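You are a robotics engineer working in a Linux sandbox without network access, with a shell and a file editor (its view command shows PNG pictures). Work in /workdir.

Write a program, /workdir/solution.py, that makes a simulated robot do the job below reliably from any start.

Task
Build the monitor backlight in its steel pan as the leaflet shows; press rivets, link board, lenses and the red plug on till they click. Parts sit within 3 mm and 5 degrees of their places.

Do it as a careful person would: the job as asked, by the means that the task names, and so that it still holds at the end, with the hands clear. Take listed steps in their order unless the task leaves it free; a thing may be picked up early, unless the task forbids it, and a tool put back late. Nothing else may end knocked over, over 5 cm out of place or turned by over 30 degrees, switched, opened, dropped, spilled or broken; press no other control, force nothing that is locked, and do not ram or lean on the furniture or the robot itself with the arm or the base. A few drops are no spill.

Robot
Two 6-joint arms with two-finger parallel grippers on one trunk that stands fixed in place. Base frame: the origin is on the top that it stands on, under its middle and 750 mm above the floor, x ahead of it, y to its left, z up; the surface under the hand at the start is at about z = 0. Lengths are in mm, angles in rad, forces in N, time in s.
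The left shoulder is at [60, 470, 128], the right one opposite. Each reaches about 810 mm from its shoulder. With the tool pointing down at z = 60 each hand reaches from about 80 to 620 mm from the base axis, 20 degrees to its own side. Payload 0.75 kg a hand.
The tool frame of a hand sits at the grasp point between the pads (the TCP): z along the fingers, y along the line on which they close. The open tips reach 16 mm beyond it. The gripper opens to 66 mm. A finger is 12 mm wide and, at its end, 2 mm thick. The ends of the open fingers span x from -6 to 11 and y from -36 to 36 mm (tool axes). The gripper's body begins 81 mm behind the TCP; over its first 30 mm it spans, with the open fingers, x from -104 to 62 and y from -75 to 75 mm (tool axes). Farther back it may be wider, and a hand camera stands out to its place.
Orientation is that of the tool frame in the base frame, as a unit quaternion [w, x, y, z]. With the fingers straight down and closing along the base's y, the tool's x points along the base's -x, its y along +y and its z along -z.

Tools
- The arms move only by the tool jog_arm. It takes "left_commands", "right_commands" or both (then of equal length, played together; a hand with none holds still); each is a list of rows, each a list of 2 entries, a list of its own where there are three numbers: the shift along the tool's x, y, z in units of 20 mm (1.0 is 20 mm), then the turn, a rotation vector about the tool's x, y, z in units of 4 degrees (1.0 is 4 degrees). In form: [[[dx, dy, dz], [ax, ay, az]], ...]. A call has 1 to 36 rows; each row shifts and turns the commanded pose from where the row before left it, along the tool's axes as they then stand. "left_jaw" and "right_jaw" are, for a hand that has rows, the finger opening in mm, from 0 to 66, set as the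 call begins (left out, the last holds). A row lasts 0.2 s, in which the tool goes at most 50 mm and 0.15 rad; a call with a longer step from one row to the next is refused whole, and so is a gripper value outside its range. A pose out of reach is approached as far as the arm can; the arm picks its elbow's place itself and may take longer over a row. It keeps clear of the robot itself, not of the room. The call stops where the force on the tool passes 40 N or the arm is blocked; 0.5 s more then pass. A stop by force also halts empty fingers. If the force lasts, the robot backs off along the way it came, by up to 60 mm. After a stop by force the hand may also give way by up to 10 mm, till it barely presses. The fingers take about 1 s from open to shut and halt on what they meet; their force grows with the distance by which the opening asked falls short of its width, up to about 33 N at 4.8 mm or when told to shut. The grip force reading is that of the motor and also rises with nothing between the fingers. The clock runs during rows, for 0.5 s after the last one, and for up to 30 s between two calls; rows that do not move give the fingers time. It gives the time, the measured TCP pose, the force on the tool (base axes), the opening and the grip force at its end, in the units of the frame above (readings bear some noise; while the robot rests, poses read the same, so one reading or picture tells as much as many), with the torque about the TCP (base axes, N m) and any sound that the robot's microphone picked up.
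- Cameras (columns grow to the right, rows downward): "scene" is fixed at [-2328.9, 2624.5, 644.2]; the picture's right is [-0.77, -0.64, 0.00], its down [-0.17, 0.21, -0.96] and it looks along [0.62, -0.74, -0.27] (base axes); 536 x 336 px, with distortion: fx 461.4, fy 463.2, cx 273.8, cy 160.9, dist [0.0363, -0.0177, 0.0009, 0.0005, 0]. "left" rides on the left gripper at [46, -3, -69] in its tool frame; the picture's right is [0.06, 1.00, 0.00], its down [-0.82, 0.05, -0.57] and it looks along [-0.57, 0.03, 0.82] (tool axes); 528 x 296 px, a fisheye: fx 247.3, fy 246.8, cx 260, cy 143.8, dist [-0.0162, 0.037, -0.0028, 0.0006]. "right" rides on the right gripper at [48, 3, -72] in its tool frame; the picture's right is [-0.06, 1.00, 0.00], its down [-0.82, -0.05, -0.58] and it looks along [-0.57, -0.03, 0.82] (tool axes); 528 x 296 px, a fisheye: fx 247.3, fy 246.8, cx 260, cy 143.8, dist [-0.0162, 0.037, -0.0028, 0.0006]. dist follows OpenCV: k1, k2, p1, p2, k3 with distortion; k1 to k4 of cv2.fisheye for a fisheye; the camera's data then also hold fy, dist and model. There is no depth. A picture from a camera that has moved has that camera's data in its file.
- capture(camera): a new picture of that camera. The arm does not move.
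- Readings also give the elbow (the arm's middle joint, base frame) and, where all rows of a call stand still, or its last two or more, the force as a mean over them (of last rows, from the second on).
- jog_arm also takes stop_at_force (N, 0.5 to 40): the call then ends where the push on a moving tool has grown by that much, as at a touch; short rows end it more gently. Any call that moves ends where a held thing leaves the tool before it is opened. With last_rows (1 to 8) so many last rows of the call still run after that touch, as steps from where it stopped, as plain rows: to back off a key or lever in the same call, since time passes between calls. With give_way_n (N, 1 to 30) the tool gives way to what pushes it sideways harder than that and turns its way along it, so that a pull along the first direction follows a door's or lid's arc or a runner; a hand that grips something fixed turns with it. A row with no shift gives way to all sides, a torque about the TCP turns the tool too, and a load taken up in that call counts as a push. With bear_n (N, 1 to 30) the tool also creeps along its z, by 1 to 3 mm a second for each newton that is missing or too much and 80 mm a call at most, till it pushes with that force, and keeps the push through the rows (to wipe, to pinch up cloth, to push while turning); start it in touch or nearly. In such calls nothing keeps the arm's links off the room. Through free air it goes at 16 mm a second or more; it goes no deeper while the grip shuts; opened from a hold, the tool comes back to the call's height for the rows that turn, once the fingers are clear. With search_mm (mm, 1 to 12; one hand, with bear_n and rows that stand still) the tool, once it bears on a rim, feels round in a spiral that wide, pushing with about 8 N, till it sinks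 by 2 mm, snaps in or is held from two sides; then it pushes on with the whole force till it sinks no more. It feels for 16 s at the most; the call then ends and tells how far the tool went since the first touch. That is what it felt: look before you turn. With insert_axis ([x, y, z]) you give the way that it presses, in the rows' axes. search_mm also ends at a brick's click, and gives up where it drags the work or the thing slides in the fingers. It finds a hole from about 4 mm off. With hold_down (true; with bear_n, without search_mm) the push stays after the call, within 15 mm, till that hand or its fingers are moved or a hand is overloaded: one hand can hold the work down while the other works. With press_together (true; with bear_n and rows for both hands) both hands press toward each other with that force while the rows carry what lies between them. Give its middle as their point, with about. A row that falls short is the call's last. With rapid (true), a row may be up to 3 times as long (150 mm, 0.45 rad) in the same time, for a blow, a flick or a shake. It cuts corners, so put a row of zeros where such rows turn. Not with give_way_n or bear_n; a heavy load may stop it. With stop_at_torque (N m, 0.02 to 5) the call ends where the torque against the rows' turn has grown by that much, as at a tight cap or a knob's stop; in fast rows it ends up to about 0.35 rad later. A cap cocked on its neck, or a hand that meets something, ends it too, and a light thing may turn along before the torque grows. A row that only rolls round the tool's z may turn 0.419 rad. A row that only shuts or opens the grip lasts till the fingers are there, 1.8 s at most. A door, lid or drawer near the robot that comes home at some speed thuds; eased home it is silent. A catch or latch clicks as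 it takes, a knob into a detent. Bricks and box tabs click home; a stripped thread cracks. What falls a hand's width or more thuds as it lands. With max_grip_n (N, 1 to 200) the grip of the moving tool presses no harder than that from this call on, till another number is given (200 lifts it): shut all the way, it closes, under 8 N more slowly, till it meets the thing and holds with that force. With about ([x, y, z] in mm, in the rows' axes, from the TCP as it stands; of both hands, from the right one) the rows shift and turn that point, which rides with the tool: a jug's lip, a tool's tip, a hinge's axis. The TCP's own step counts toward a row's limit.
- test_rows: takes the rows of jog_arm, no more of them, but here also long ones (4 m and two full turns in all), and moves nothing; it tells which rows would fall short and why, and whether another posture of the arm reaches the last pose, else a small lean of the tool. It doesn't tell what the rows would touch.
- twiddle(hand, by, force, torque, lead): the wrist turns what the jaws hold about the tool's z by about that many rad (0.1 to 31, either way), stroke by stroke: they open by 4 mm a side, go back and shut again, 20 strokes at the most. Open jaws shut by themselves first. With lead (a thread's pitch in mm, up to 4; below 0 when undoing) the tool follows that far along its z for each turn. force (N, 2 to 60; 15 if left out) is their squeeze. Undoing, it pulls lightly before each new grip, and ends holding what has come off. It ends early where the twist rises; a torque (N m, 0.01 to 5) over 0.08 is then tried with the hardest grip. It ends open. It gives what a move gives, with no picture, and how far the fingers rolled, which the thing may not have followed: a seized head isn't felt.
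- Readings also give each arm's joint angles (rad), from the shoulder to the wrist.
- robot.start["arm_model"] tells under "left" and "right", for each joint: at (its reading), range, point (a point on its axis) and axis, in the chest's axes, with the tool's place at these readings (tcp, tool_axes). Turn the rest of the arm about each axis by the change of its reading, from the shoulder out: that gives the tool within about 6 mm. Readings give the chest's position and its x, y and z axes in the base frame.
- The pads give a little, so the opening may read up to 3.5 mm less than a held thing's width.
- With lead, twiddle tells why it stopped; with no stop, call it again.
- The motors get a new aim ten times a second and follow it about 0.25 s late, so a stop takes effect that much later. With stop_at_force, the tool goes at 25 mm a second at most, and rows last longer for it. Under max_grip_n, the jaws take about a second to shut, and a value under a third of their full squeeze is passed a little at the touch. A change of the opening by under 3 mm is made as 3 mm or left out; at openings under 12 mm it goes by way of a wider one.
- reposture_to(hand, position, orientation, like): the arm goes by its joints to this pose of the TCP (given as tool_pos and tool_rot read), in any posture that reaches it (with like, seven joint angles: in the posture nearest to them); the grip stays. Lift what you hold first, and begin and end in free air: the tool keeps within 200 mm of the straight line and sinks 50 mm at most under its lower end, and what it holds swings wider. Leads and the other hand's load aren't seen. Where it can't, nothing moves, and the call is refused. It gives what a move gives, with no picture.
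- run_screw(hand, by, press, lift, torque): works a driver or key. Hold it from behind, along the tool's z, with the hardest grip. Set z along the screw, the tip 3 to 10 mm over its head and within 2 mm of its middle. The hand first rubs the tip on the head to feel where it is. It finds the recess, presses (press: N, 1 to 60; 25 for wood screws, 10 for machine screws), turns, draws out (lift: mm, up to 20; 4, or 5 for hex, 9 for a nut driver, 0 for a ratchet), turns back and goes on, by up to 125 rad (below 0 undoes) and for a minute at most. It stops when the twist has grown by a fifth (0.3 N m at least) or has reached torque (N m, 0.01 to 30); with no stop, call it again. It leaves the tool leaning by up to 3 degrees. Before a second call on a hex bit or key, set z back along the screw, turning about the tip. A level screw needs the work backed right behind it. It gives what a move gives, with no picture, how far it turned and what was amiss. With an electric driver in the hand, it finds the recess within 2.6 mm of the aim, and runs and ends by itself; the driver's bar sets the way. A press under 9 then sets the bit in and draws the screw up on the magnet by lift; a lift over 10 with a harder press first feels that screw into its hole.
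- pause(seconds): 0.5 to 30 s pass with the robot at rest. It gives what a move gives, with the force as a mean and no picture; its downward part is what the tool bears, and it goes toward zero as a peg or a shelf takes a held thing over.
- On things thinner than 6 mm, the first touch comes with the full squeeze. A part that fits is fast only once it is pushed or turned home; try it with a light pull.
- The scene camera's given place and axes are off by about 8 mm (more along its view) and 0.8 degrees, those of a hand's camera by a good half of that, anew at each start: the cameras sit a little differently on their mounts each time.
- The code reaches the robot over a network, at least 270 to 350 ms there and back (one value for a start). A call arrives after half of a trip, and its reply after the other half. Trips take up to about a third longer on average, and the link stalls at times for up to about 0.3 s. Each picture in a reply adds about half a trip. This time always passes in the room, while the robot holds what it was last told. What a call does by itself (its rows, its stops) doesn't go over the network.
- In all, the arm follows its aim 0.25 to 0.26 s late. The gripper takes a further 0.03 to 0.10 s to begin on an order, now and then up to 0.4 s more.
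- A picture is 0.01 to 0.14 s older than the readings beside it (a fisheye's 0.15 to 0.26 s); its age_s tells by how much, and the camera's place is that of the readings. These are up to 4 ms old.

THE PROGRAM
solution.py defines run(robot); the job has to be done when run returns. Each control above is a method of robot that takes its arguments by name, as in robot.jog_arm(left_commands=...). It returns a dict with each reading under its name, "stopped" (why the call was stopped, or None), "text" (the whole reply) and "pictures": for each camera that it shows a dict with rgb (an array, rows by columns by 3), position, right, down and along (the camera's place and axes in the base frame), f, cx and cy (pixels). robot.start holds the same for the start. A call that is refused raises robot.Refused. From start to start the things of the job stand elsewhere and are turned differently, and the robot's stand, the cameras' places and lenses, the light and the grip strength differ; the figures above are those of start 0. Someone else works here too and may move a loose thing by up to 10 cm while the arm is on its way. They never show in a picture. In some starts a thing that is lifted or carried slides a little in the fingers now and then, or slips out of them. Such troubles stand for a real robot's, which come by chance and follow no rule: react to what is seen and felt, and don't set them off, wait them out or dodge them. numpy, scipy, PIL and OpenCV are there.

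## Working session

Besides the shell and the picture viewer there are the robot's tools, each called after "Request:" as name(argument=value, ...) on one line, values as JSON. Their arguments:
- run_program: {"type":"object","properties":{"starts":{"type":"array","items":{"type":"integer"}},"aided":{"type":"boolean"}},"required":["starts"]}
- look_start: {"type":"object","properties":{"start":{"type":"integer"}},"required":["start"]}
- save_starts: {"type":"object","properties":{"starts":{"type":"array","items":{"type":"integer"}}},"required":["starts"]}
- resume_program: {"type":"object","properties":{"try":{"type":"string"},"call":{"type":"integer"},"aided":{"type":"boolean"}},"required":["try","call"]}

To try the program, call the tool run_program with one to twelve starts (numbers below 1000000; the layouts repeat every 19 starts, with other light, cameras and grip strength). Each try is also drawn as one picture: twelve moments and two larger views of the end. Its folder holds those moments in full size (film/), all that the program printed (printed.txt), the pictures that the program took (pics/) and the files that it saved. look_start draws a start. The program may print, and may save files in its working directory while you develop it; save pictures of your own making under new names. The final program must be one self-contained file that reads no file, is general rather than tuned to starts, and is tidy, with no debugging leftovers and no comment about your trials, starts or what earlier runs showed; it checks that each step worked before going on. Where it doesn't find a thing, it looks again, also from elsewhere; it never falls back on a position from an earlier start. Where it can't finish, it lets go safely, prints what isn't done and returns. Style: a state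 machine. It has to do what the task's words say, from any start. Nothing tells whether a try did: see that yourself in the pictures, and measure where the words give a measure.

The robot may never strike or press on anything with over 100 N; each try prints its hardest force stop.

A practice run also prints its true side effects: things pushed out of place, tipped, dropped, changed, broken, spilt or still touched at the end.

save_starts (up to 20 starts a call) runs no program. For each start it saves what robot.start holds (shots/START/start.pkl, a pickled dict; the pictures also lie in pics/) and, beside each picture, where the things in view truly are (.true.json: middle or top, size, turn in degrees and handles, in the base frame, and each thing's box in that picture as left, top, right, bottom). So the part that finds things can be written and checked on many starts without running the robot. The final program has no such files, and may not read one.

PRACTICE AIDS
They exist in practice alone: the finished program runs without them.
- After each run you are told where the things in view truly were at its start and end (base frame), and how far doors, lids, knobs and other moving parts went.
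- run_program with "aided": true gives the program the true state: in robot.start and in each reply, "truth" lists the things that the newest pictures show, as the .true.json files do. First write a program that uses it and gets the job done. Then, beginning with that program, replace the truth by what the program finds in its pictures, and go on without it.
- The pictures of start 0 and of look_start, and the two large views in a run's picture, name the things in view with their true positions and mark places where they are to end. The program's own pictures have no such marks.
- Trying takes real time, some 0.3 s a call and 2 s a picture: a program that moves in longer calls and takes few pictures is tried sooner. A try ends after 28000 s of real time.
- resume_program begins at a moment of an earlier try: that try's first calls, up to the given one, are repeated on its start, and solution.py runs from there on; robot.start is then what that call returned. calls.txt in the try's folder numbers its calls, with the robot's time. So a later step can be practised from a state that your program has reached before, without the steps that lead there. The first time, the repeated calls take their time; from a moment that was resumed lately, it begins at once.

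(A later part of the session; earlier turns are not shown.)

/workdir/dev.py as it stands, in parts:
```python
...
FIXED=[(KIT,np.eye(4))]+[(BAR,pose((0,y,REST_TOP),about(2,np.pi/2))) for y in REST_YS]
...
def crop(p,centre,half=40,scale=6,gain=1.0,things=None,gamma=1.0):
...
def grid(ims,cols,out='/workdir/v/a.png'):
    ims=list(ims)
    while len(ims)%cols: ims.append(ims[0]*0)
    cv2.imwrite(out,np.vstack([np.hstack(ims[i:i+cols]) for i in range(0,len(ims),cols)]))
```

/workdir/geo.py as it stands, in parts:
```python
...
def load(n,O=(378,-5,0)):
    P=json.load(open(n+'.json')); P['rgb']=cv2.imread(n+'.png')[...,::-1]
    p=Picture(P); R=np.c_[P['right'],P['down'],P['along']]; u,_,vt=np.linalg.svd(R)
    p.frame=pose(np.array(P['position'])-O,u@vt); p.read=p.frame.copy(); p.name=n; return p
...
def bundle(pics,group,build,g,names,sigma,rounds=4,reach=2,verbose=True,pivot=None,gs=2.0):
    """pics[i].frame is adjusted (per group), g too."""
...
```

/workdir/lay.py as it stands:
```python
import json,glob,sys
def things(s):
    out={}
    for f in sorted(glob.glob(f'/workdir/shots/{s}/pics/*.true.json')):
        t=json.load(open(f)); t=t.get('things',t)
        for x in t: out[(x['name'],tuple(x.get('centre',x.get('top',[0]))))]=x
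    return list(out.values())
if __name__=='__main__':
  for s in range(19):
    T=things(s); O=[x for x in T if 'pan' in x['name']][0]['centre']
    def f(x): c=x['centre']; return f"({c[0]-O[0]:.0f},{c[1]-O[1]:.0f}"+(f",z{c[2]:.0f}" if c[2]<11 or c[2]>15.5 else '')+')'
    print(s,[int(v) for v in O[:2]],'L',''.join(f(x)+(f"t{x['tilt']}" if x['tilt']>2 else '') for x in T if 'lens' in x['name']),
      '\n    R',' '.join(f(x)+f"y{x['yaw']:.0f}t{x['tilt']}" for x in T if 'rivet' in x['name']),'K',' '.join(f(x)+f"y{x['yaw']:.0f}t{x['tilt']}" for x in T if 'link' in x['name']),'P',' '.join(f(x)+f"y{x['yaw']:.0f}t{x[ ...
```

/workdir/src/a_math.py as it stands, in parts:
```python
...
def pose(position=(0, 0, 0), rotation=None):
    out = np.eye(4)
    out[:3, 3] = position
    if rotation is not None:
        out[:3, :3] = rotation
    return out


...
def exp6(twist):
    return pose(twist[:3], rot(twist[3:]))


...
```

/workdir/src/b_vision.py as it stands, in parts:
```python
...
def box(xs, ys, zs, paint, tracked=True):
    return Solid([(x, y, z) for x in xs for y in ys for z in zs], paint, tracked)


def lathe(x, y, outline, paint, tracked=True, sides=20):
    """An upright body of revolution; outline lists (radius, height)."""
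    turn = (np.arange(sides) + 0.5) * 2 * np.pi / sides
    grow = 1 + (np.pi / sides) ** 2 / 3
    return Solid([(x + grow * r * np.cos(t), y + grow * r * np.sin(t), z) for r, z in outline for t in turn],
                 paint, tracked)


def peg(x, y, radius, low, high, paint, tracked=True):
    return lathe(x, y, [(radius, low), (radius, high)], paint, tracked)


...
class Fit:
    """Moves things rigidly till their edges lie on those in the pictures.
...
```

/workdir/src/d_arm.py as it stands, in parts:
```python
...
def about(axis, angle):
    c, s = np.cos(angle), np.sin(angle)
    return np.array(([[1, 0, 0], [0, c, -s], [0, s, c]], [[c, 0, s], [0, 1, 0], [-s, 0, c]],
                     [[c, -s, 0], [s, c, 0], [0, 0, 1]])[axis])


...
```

Request:
run_program(starts=[0,12], aided=true)

```text
start 0: the program ran to its end; ended at 220 s after 112 calls; force stops 0; side effects: none; picture: runs/011_start0/film.png
truly, at the start (base frame, mm): white light bar middle [378.0, 180.0, 19.0], turned 0.0 degrees; white light bar middle [378.0, 245.0, 19.0], turned 0.0 degrees; round lens middle [474.0, 29.0, 12.0], turned 139.0 degrees; round lens middle [411.0, -237.0, 12.0], turned 120.0 degrees; round lens middle [395.0, -331.0, 9.0], turned 1.0 degrees; black push rivet middle [428.0, -146.0, 13.0], turned -64.0 degrees; round lens middle [518.0, -159.0, 12.0], turned 158.0 degrees; round lens middle [481.0, -331.0, 9.0], turned 111.0 degrees; round lens middle [544.0, -315.0, 9.0], turned 24.0 degrees; black push rivet middle [358.0, -255.0, 17.0], turned -90.0 degrees; green link board middle [296.0, -285.0, 15.0], turned 90.0 degrees; red power plug middle [430.0, 135.0, 13.0], turned -62.0 degrees; red power lead middle [438.0, 109.0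, 29.0]; steel backlight pan middle [378.0, -5.0, 17.0], turned -90.0 degrees; black kit board middle [378.0, -5.0, 8.0], turned -90.0 degrees; leaflet middle [646.0, -5.0, 133.0], turned -90.0 degrees
truly, at the end (base frame, mm): white light bar middle [378.0, 180.0, 19.0], turned 0.0 degrees; white light bar middle [378.0, 245.0, 19.0], turned 0.0 degrees; round lens middle [474.0, 29.0, 12.0], turned 139.0 degrees; round lens middle [411.0, -237.0, 12.0], turned 120.0 degrees; round lens middle [395.0, -331.0, 9.0], turned 1.0 degrees; black push rivet middle [428.0, -146.0, 13.0], turned -64.0 degrees; round lens middle [518.0, -159.0, 12.0], turned 158.0 degrees; round lens middle [481.0, -331.0, 9.0], turned 111.0 degrees; round lens middle [544.0, -315.0, 9.0], turned 24.0 degrees; black push rivet middle [358.0, -255.0, 17.0], turned -90.0 degrees; green link board middle [296.0, -285.0, 15.0], turned 90.0 degrees; red power plug middle [430.0, 135.0, 13.0], turned -63.0 degrees; red power lead middle [438.0, 109.0, 29.0]; yellow cloth middle [404.0, 422.0, 22.0], its own corners [[294.0, 391.0, 1.0], [417.0, 385.0, 1.0], [448.0, 503.0, 1.0], [375.0, 368.0, 22.0]], 18% lying open; steel backlight pan middle [378.0, -5.0, 17.0], turned -90.0 degrees; black kit board middle [378.0, -5.0, 8.0], turned -90.0 degrees
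truly, parts that move: spares box lid flap turns from 90 (shut) to 0 (open) degrees: 0 at the start, 0 to 0 on the way, 0 at the end; spares box lid turns from 90 (shut) to 0 (open) degrees: -0 at the start, -0 to -0 on the way, -0 at the end; spares box back wall turns from 90 (shut) to 0 (open) degrees: -0 at the start, -0 to -0 on the way, -0 at the end
right mount 0.77 [ 39.06   3.61 -84.87] n 5 blur 0.9 base [-385.11    6.9     1.18] off [ 0.   -0.06  0.13 -2.47 -0.38  4.78]
left mount 0.76 [ 49.51   0.84 -97.13] n 5 blur 0.9 base [-375.35    5.53    0.28] off [-0.    0.11  0.1   0.52  0.04 -2.59]

start 12: the program ran to its end; ended at 59 s after 30 calls; force stops 0; side effects: none; picture: runs/011_start12/film.png
truly, at the start (base frame, mm): white light bar middle [328.0, 230.0, 19.0], turned 0.0 degrees; white light bar middle [328.0, 295.0, 19.0], turned 0.0 degrees; round lens middle [341.0, -138.0, 12.0], turned 15.0 degrees; round lens middle [396.0, -217.0, 12.0], turned -44.0 degrees; round lens middle [471.0, -188.0, 12.0], turned -128.0 degrees; black push rivet middle [438.0, -136.0, 13.0], turned -39.0 degrees; round lens middle [294.0, -125.0, 12.0], turned 24.0 degrees; round lens middle [341.0, -189.0, 12.0], turned 167.0 degrees; round lens middle [354.0, -242.0, 12.0], turned -57.0 degrees; black push rivet middle [271.0, -156.0, 13.0], turned 42.0 degrees; green link board middle [310.0, -317.0, 8.0], turned -140.0 degrees; red power plug middle [467.0, 31.0, 13.0], turned 81.0 degrees; steel backlight pan middle [328.0, 45.0, 17.0], turned -90.0 degrees; red power lead middle [416.0, 60.0, 17.0]; black kit board middle [328.0, 45.0, 8.0], turned -90.0 degrees; leaflet middle [596.0, 45.0, 133.0], turned -90.0 degrees
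truly, at the end (base frame, mm): white light bar middle [328.0, 230.0, 19.0], turned 0.0 degrees; white light bar middle [328.0, 295.0, 19.0], turned 0.0 degrees; round lens middle [341.0, -138.0, 12.0], turned 15.0 degrees; round lens middle [396.0, -217.0, 12.0], turned -44.0 degrees; round lens middle [471.0, -188.0, 12.0], turned -128.0 degrees; black push rivet middle [438.0, -136.0, 13.0], turned -39.0 degrees; round lens middle [294.0, -125.0, 12.0], turned 24.0 degrees; round lens middle [341.0, -189.0, 12.0], turned 167.0 degrees; round lens middle [354.0, -242.0, 12.0], turned -57.0 degrees; black push rivet middle [271.0, -156.0, 13.0], turned 42.0 degrees; green link board middle [310.0, -317.0, 8.0], turned -140.0 degrees; red power plug middle [467.0, 31.0, 13.0], turned 81.0 degrees; yellow cloth middle [354.0, 472.0, 22.0], its own corners [[244.0, 441.0, 1.0], [367.0, 435.0, 1.0], [398.0, 553.0, 1.0], [325.0, 418.0, 22.0]], 18% lying open; steel backlight pan middle [328.0, 45.0, 17.0], turned -90.0 degrees; black kit board middle [328.0, 45.0, 8.0], turned -90.0 degrees; red power lead middle [416.0, 60.0, 17.0]
right mount 0.67 [ 51.8   -1.17 -89.68] n 5 blur 0.75 base [-346.15  -44.06   -0.53] off [-0.   -0.01 -0.55 -2.4  -2.5   0.79]
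```

```bash
cd /workdir && cat > t9.py <<'E'
from dev import *
o=pickle.load(open('runs/011_start0/out.pkl','rb')); o2=pickle.load(open('runs/011_start12/out.pkl','rb'))
ims=[crop(p,(33,-232,12),30,5,1.2,gamma=.8) for p in o['lens']]+[crop(p,(-55,185,20),30,5,.9) for p in o['bar'][:2]]
ims+=[crop(p,(50,-141,13),30,5,2,gamma=.7) for p in o['rivet']]
ims+=[crop(p,(52,140,13),37.5,4,1.1,gamma=.8) for p in o['plug']]
grid(ims,6)
grid([crop(p,(-18,-362,8),(100,75),3,1.1,gamma=.8) for p in o2['link']],3,'v/b.png')
print({k:[round(p.support,2) for p in v] for k,v in o.items()},[round(p.support,2) for p in o2['link']])
E
python3 t9.py
```

```text
{'link': [0.98, 0.78, 0.79, 0.83, 0.78, 0.89], 'lens': [0.86, 0.79, 0.78, 0.79], 'rivet': [0.89, 0.97, 0.84, 0.91, 0.81, 0.9], 'plug': [0.82, 0.94, 0.86, 0.83, 0.83, 0.94], 'bar': [0.91, 0.84, 0.9], 'bar2': [0.9, 0.81, 0.87]} [0.96, 0.79, 0.72, 0.82, 0.75, 0.86]
```

View /workdir/v/a.png

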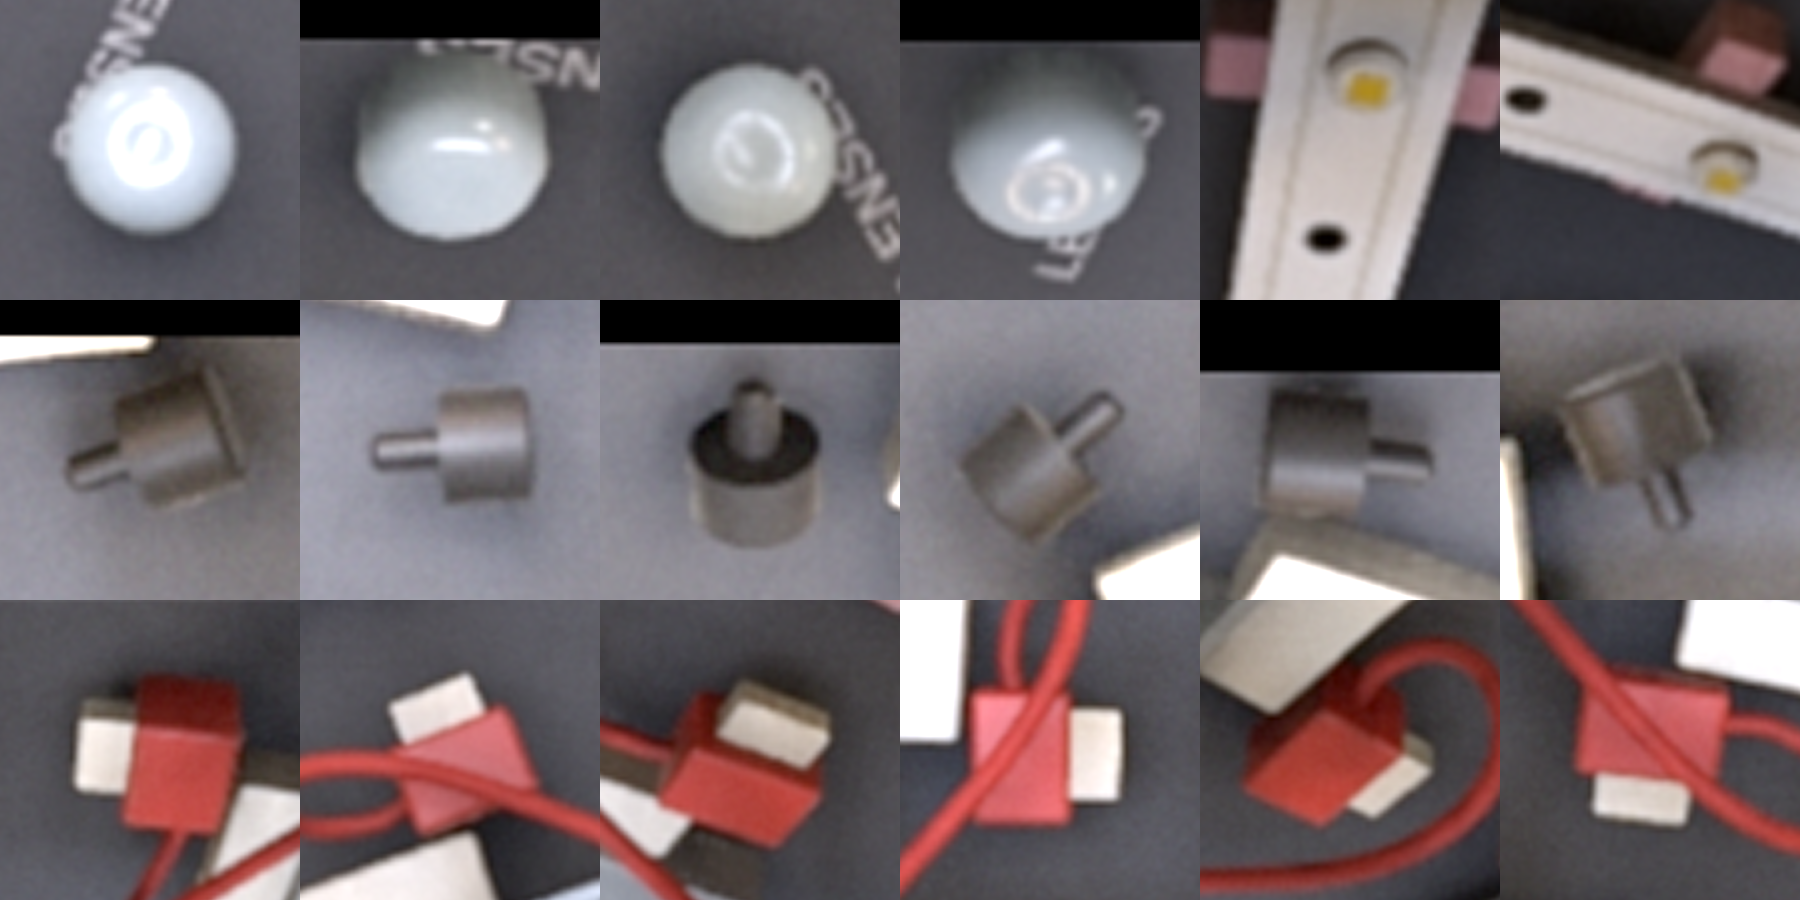

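View /workdir/v/b.png

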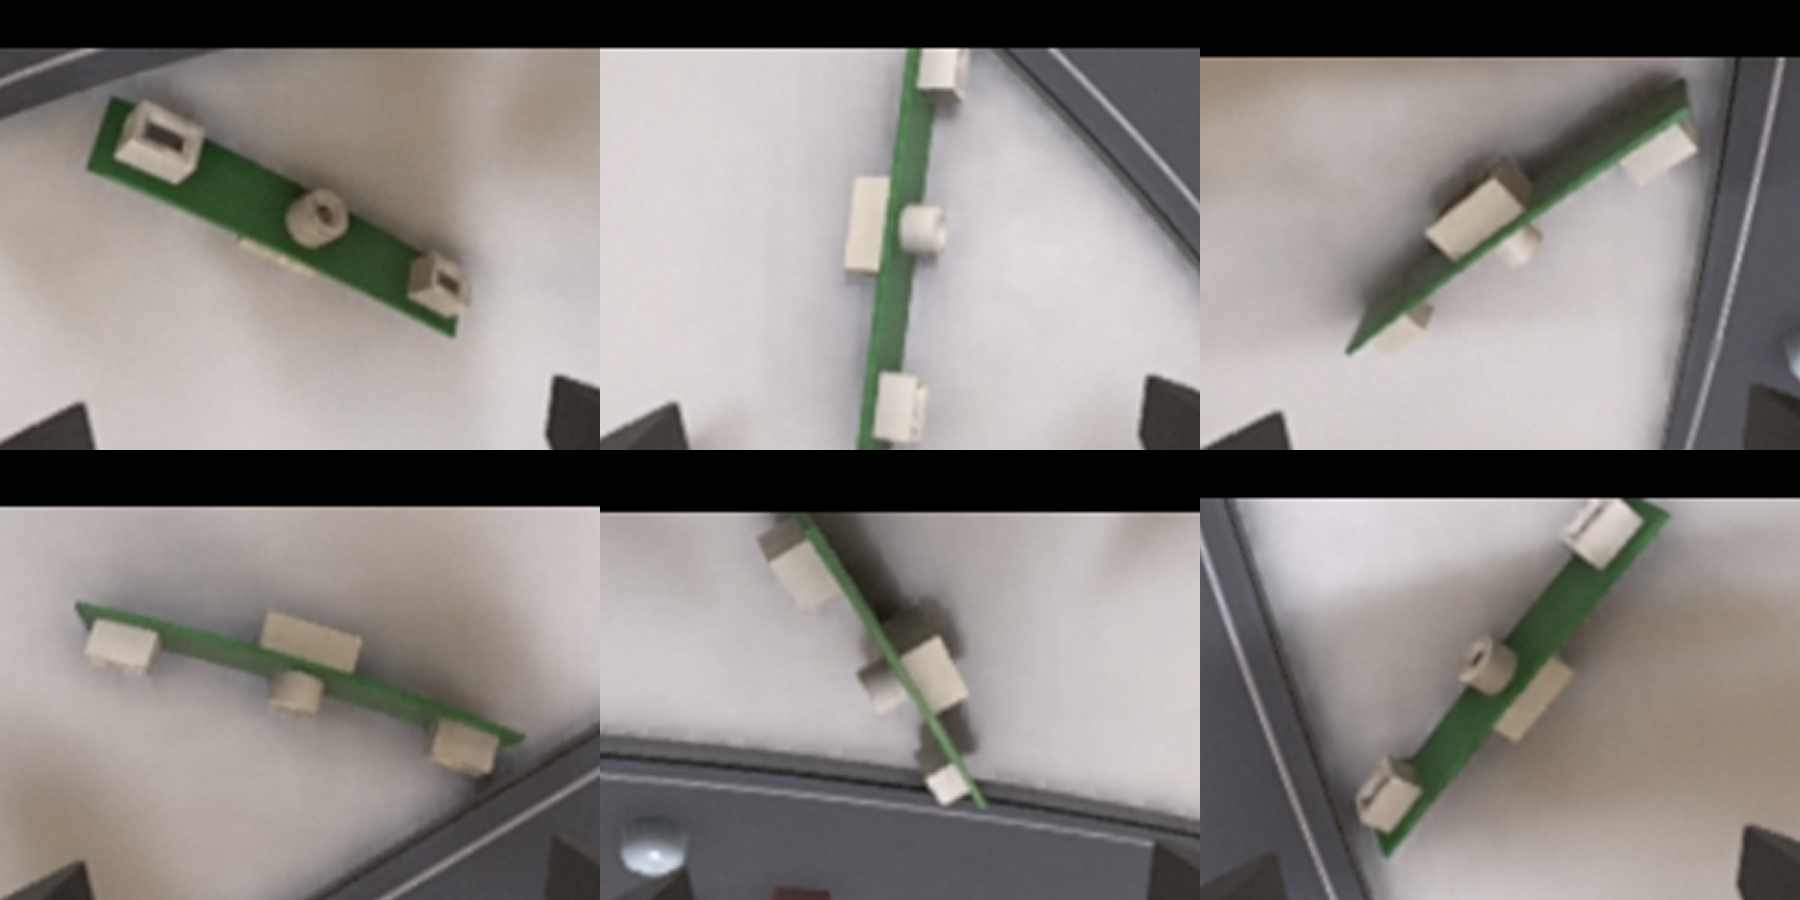

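```bash
cd /workdir && cat > t10.py <<'E'
from dev import *
from geo import bundle
o=pickle.load(open('runs/011_start0/out.pkl','rb')); o2=pickle.load(open('runs/011_start12/out.pkl','rb'))
def G(g): return type('G',(),g)
def lens(g): g=G(g); return [lathe(0,0,[(g.R,0),(g.R,g.h1),(g.R-.5,g.h2),(6.5,g.h3),(3.5,g.H)],'lens')]
def rivet(g): g=G(g); return [lathe(0,0,[(g.R,0),(g.R,g.H)],'black'),lathe(0,0,[(g.r-.6,-g.L),(g.r,1-g.L),(g.r,0)],'black')]
def link(g):
    g=G(g); S=[box((-g.l,g.l),(-g.w,g.w),(0,g.t),'green'),box((-g.sl,g.sl),(-g.sw,g.sw),(g.t,g.sh),'cream'),box((-g.hl,g.hl),(-g.hw,g.hw),(g.sh-.1,g.sh+.02),'hole'),peg(0,0,g.cr,-g.ch,0,'cream')]
    return S+[box((s*g.ex-g.el,s*g.ex+g.el),(-g.ew,g.ew),(-g.eh,0),'cream') for s in (-1,1)]
def plug(g): g=G(g); return [box((-g.l,g.l),(-g.w,g.w),(0,g.h),'red'),box((-g.nl,g.nl),(-g.nw,g.nw),(-g.nh,0),'cream')]
def bar(g):
    g=G(g); S=[box((-g.w,g.w),(-g.l,g.l),(0,g.t),'white'),box((-g.bw,g.bw),(g.by-g.bt,g.by+g.bt),(g.t,g.bh),'brass')]
    S+=[peg(0,y,g.hr,g.t-.1,g.t+.02,'hole') for y in (g.h1,g.h2)]
    for y in (g.l0,g.l1,g.l2): S+=[lathe(0,y,[(g.r,g.t),(g.r,g.ph)],'white'),box((-g.ys,g.ys),(y-g.ys,y+g.ys),(g.pt-.1,g.pt+.02),'yellow')]
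    return S
def start(shape,pics,guesses,fixed):
    res=[]
    for T in guesses:
        f=Fit(pics,[(shape,T)],fixed,T,(3,3,3,.2,.2,.2),((3,4),(2,4),(1,3),(1,2))); res.append((f.support,f.motion@T))
    res.sort(key=lambda r:-r[0]); print([round(r[0],2) for r in res[:8]]); return res[0][1]
def refine(name,fn,g,sets,fixed=FIXED):
    pics=[]; g=dict(g); names=list(g)
    for k,(ps,guesses) in enumerate(sets):
        T=start(fn(g),ps,guesses,fixed)
        for p in ps: p.key=k; p.T=T; p.fixed=fixed
        pics+=ps; g.update({f'p{k}_{i}':0. for i in range(6)})
    place=lambda g,p:p.T@exp6(np.array([g[f'p{p.key}_{i}'] for i in range(6)])*[1,1,1,.03,.03,.03])
    import io,contextlib; b=io.StringIO()
    with contextlib.redirect_stdout(b): g=bundle(pics,list(range(len(pics))),lambda g,p:[(fn(g),place(g,p))],g,list(g),(.1,.1,.1,.0005,.0005,.0005),6,2,gs=.7)
    b=b.getvalue().split('\n'); print(name,b[-3],' '.join(x for x in b[-2].split() if '_' not in x))
    for ps,_ in sets: T=place(g,ps[0]); print('   at',T[:3,3],'z axis',T[:3,2])
    return [(p,[(fn(g),place(g,p))]) for p in pics]
Y=lambda n:[about(2,a) for a in np.arange(n)*2*np.pi/n]
a=refine('lens',lens,dict(R=8.5,h1=6,h2=7.5,h3=9,H=10),[(o['lens'],[pose((33,-232,7))])])
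b=refine('rivet',rivet,dict(R=6,H=9,r=2,L=7),[(o['rivet'],[pose((50,-141,13),r@about(1,np.pi/2))@pose((0,0,-1)) for r in Y(12)])])
c=refine('plug',plug,dict(l=9,w=6,h=13,nl=6,nw=2,nh=7),[(o['plug'],[pose((52,140,13),r@about(0,np.pi/2))@pose((0,0,-3)) for r in Y(12)])])
d=refine('link',link,dict(l=44,w=8,t=1.6,sl=9.5,sw=5.7,sh=9,hl=6.2,hw=2.4,cr=5.3,ch=7.5,ex=34,el=6.3,ew=4.4,eh=7.5),[(o['link'],[pose((-82,-280,14.5))]),(o2['link'],[pose((-18,-362,8),r@about(0,109*DEG)) for r in Y(36)])])
e=refine('bar',bar,dict(w=9.1,l=100,t=2.4,bw=2.9,by=92,bt=.9,bh=7.6,hr=1.9,h1=70,h2=-88,l0=46,l1=-9.5,l2=-65,r=3.9,ph=5,pt=6,ys=1.9),[(o['bar']+o['bar2'],[FIXED[1][1]])],[FIXED[0]])
ims=[crop(p,t[0][1][:3,3]+4*EZ,30,5,1.2,t,gamma=.8) for p,t in a]+[crop(p,(-55,185,20),30,5,.9,t) for p,t in e[:2]]
ims+=[crop(p,(50,-141,13),30,5,2,t,gamma=.7) for p,t in b]+[crop(p,(52,140,13),37.5,4,1.1,t,gamma=.8) for p,t in c]
ims+=[crop(p,t[0][1][:3,3],50,3,1.1,t,gamma=.8) for p,t in d[::2]]
grid(ims,6)
E
python3 t10.py
```

```text
[0.76]
lens rms 0.164 wsum 272 misfit 23.26 R=8.33(0.05) h1=6.18(0.45) h2=7.39(0.37) h3=8.77(0.70) H=10.00(0.70)
   at [  33.14 -231.7     8.26] z axis [-0.01 -0.05  1.  ]
[0.57, 0.44, 0.3, 0.28, 0.27, 0.27, 0.26, 0.24]
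rivet rms 0.288 wsum 217 misfit 6.85 R=5.78(0.06) H=8.94(0.10) r=2.35(0.09) L=6.98(0.14)
   at [  48.83 -140.96   13.09] z axis [ 0.95  0.32 -0.04]
[0.74, 0.71, 0.71, 0.34, 0.34, 0.33, 0.32, 0.26]
plug rms 0.194 wsum 739 misfit 25.65 l=8.81(0.05) w=5.35(0.10) h=12.62(0.07) nl=6.15(0.05) nw=2.09(0.09) nh=6.71(0.07)
   at [ 52.23 142.51  13.29] z axis [ 0.05 -1.    0.02]
[0.82]
[0.67, 0.66, 0.66, 0.25, 0.24, 0.23, 0.22, 0.21]
link rms 0.199 wsum 4507 misfit 12.7 l=43.91(0.05) w=8.01(0.02) t=1.86(0.04) sl=9.12(0.03) sw=5.41(0.03) sh=9.77(0.05) hl=6.48(0.07) hw=2.72(0.05) cr=4.66(0.07) ch=6.88(0.10) ex=34.09(0.04) el=6.11(0.04) ew=4.49(0.06) eh=7.06(0.06)
   at [ -81.9  -279.93   13.81] z axis [0. 0. 1.]
   at [ -17.26 -361.93    7.66] z axis [-0.73 -0.6  -0.32]
[0.83]
bar rms 0.143 wsum 2762 misfit 14.24 w=9.23(0.02) l=100.14(0.08) t=3.01(0.08) bw=2.88(0.10) by=92.07(0.10) bt=1.15(0.06) bh=8.59(0.17) hr=2.05(0.04) h1=70.03(0.11) h2=-87.87(0.12) l0=46.08(0.10) l1=-9.51(0.17) l2=-65.24(0.27) r=3.84(0.05) ph=5.13(0.12) pt=6.14(0.13) ys=1.57(0.07)
   at [  0.14 184.88  15.1 ] z axis [0.   0.01 1.  ]
```

View /workdir/v/a.png

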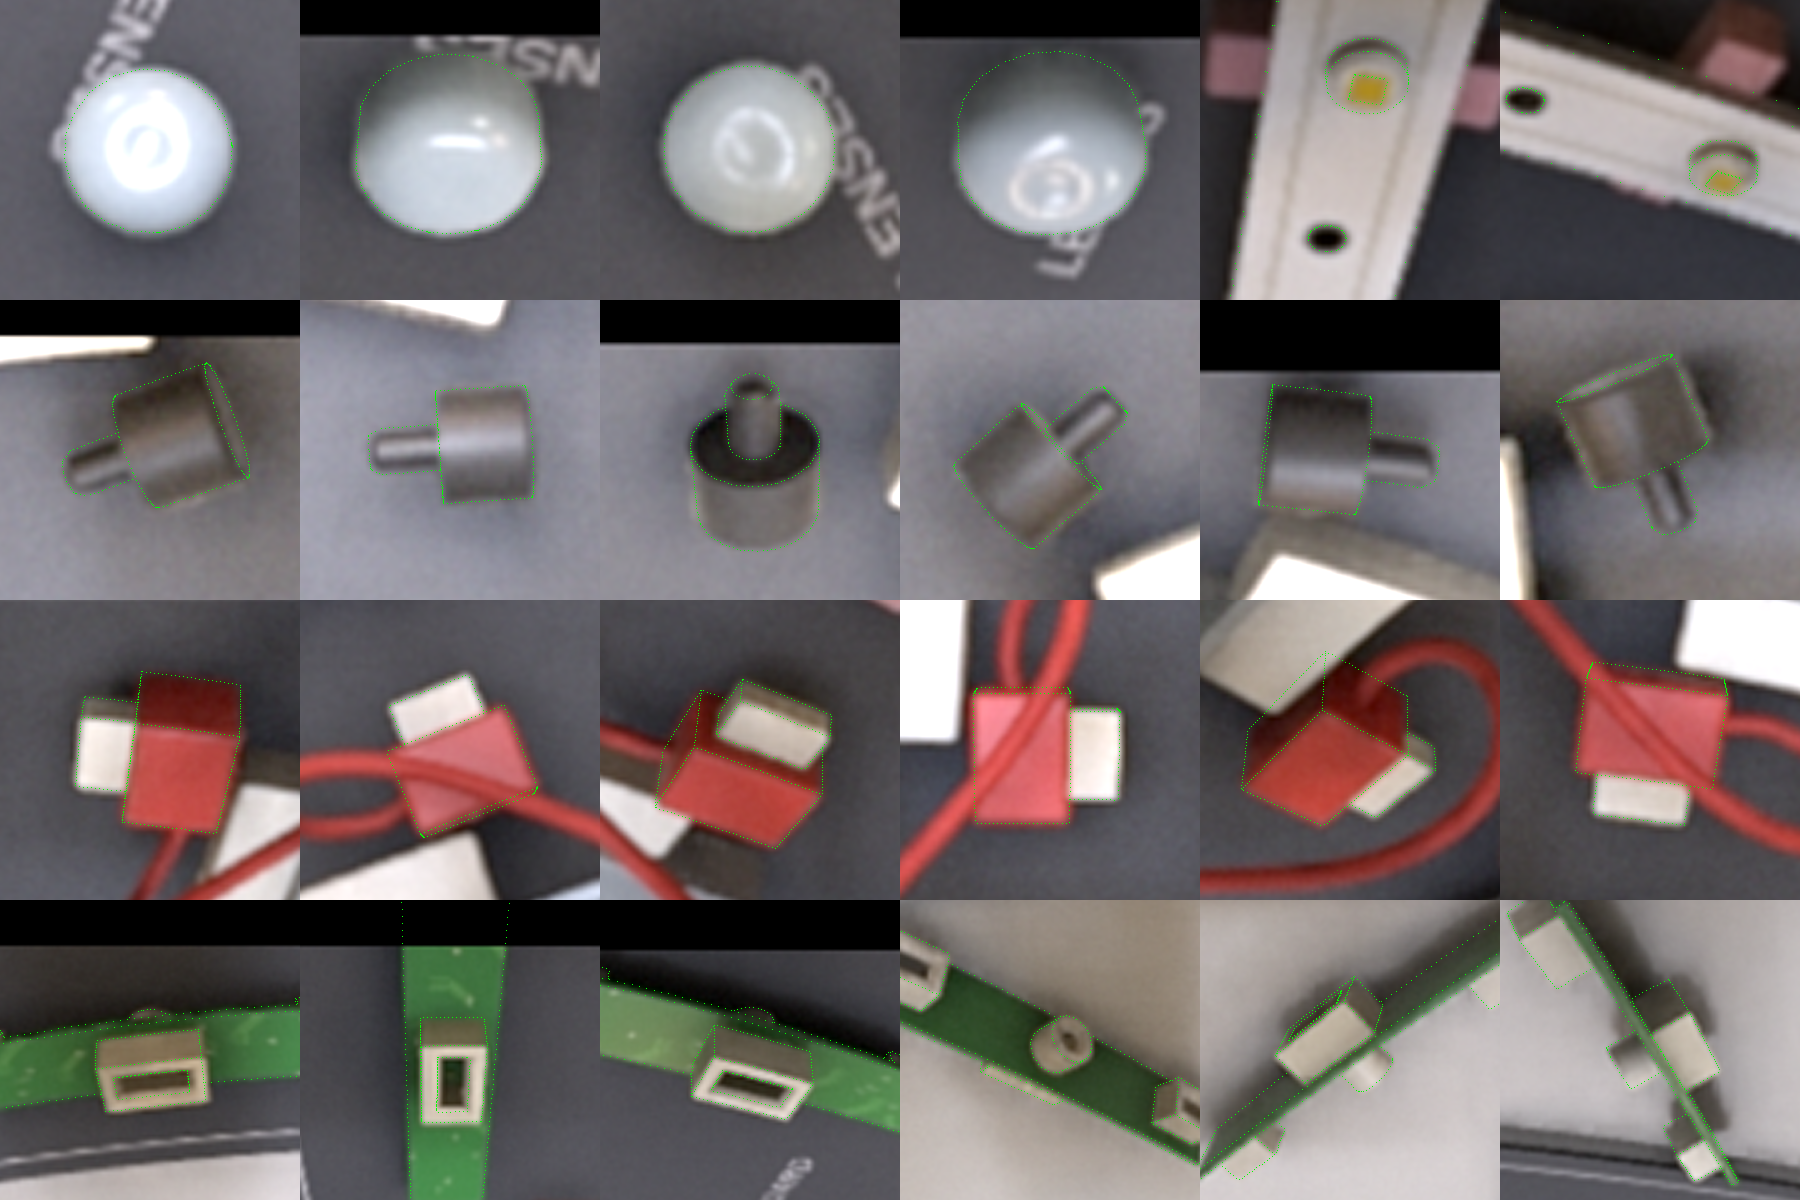

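```bash
cd /workdir
python3 - <<'E'
from lay import *
for s in range(19):
    T=things(s); O=[x for x in T if 'pan' in x['name']][0]['centre']
    print(s,' | '.join(f"{x['name']} ({x['centre'][0]-O[0]:.0f},{x['centre'][1]-O[1]:.0f},{x['centre'][2]:.0f})"+(f"y{x.get('yaw')}" if 'leaf' in x['name'] else '') for x in T if not any(k in x['name'] for k in('pan','lens','rivet','link','plug','bar','board','lead')) and x['centre'][2]>0))
print([x for x in things(5) if 'carton' in x['name'] or 'cloth' in x['name']])
E
```

```text
0 leaflet (268,0,133)y-90.0
1 leaflet (268,0,133)y-90.0
2 leaflet (268,0,133)y-90.0
3 yellow cloth (26,427,22) | hinges carton (300,470,26) | bezel clips carton (310,350,21)
4 leaflet (268,0,133)y-90.0
5 leaflet (268,0,133)y-90.0
6 leaflet (268,0,133)y-90.0
7 leaflet (273,-15,133)y-89.0
8 leaflet (268,0,133)y-90.0
9 leaflet (268,0,133)y-90.0 | yellow cloth (26,427,22)
10 leaflet (268,0,133)y-90.0 | yellow cloth (26,427,22)
11 leaflet (268,0,133)y-90.0
12 leaflet (268,0,133)y-90.0
13 leaflet (268,0,133)y-90.0
14 leaflet (268,0,133)y-90.0
15 leaflet (271,20,133)y-90.0 | feet carton (310,-430,25)
16 leaflet (268,0,133)y-90.0 | yellow cloth (26,427,22)
17 leaflet (272,22,133)y-91.0
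18 leaflet (268,0,133)y-90.0
[]
```

```bash
cd /workdir; ls -la . src v | head -150
```

```text
.:
total 757084
drwxr-xr-x  9 agent agent      4096 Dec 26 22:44 .
drwxr-xr-x 22 root  root       4096 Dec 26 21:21 ..
drwxr-xr-x  2 agent agent      4096 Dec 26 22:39 __pycache__
-rw-r--r--  1 agent agent      4168 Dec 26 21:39 base.py
-rw-r--r--  1 agent agent       535 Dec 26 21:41 crop.py
-rw-r--r--  1 agent agent      3594 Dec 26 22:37 dev.py
-rw-r--r--  1 agent agent       971 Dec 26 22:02 fing.pkl
-rw-r--r--  1 agent agent       971 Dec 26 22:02 fing2.pkl
-rw-r--r--  1 agent agent      7219 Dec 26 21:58 geo.py
-rw-r--r--  1 agent agent 387609607 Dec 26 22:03 kit1.pkl
-rw-r--r--  1 agent agent 387504095 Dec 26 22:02 kitpics.pkl
-rw-r--r--  1 agent agent      1048 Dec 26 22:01 lay.py
-rw-r--r--  1 agent agent       649 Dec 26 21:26 mont.py
drwxr-xr-x  2 agent agent      4096 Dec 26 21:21 pics
drwxr-xr-x 15 agent agent      4096 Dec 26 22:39 runs
drwxr-xr-x 21 agent agent      4096 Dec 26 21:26 shots
-rw-r--r--  1 agent agent      1327 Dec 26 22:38 solution.py
drwxr-xr-x  3 agent agent      4096 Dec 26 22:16 src
drwxr-xr-x  3 agent agent      4096 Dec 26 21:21 start0
-rw-r--r--  1 agent agent      1108 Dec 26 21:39 t1.py
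-rw-r--r--  1 agent agent      3402 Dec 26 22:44 t10.py
-rw-r--r--  1 agent agent       388 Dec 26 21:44 t2.py
-rw-r--r--  1 agent agent      1642 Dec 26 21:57 t3.py
-rw-r--r--  1 agent agent      1308 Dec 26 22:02 t4.py
-rw-r--r--  1 agent agent      1551 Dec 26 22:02 t5.py
-rw-r--r--  1 agent agent       415 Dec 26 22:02 t6.py
-rw-r--r--  1 agent agent      2237 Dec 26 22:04 t7.py
-rw-r--r--  1 agent agent      1622 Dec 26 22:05 t8.py
-rw-r--r--  1 agent agent       574 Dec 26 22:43 t9.py
drwxr-xr-x  2 agent agent      4096 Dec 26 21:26 v

src:
total 64
drwxr-xr-x 3 agent agent  4096 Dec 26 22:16 .
drwxr-xr-x 9 agent agent  4096 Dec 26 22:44 ..
drwxr-xr-x 2 agent agent  4096 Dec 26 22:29 __pycache__
-rw-r--r-- 1 agent agent  1307 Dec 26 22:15 a_math.py
-rw-r--r-- 1 agent agent 16707 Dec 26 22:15 b_vision.py
-rw-r--r-- 1 agent agent  3833 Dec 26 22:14 c_shapes.py
-rw-r--r-- 1 agent agent  5753 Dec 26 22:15 d_arm.py
-rw-r--r-- 1 agent agent  5363 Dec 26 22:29 e_move.py
-rw-r--r-- 1 agent agent  5812 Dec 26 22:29 f_cell.py

v:
total 3112
drwxr-xr-x 2 agent agent    4096 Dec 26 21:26 .
drwxr-xr-x 9 agent agent    4096 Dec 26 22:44 ..
-rw-r--r-- 1 agent agent 1916943 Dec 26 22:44 a.png
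-rw-r--r-- 1 agent agent 1254185 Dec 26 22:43 b.png
```

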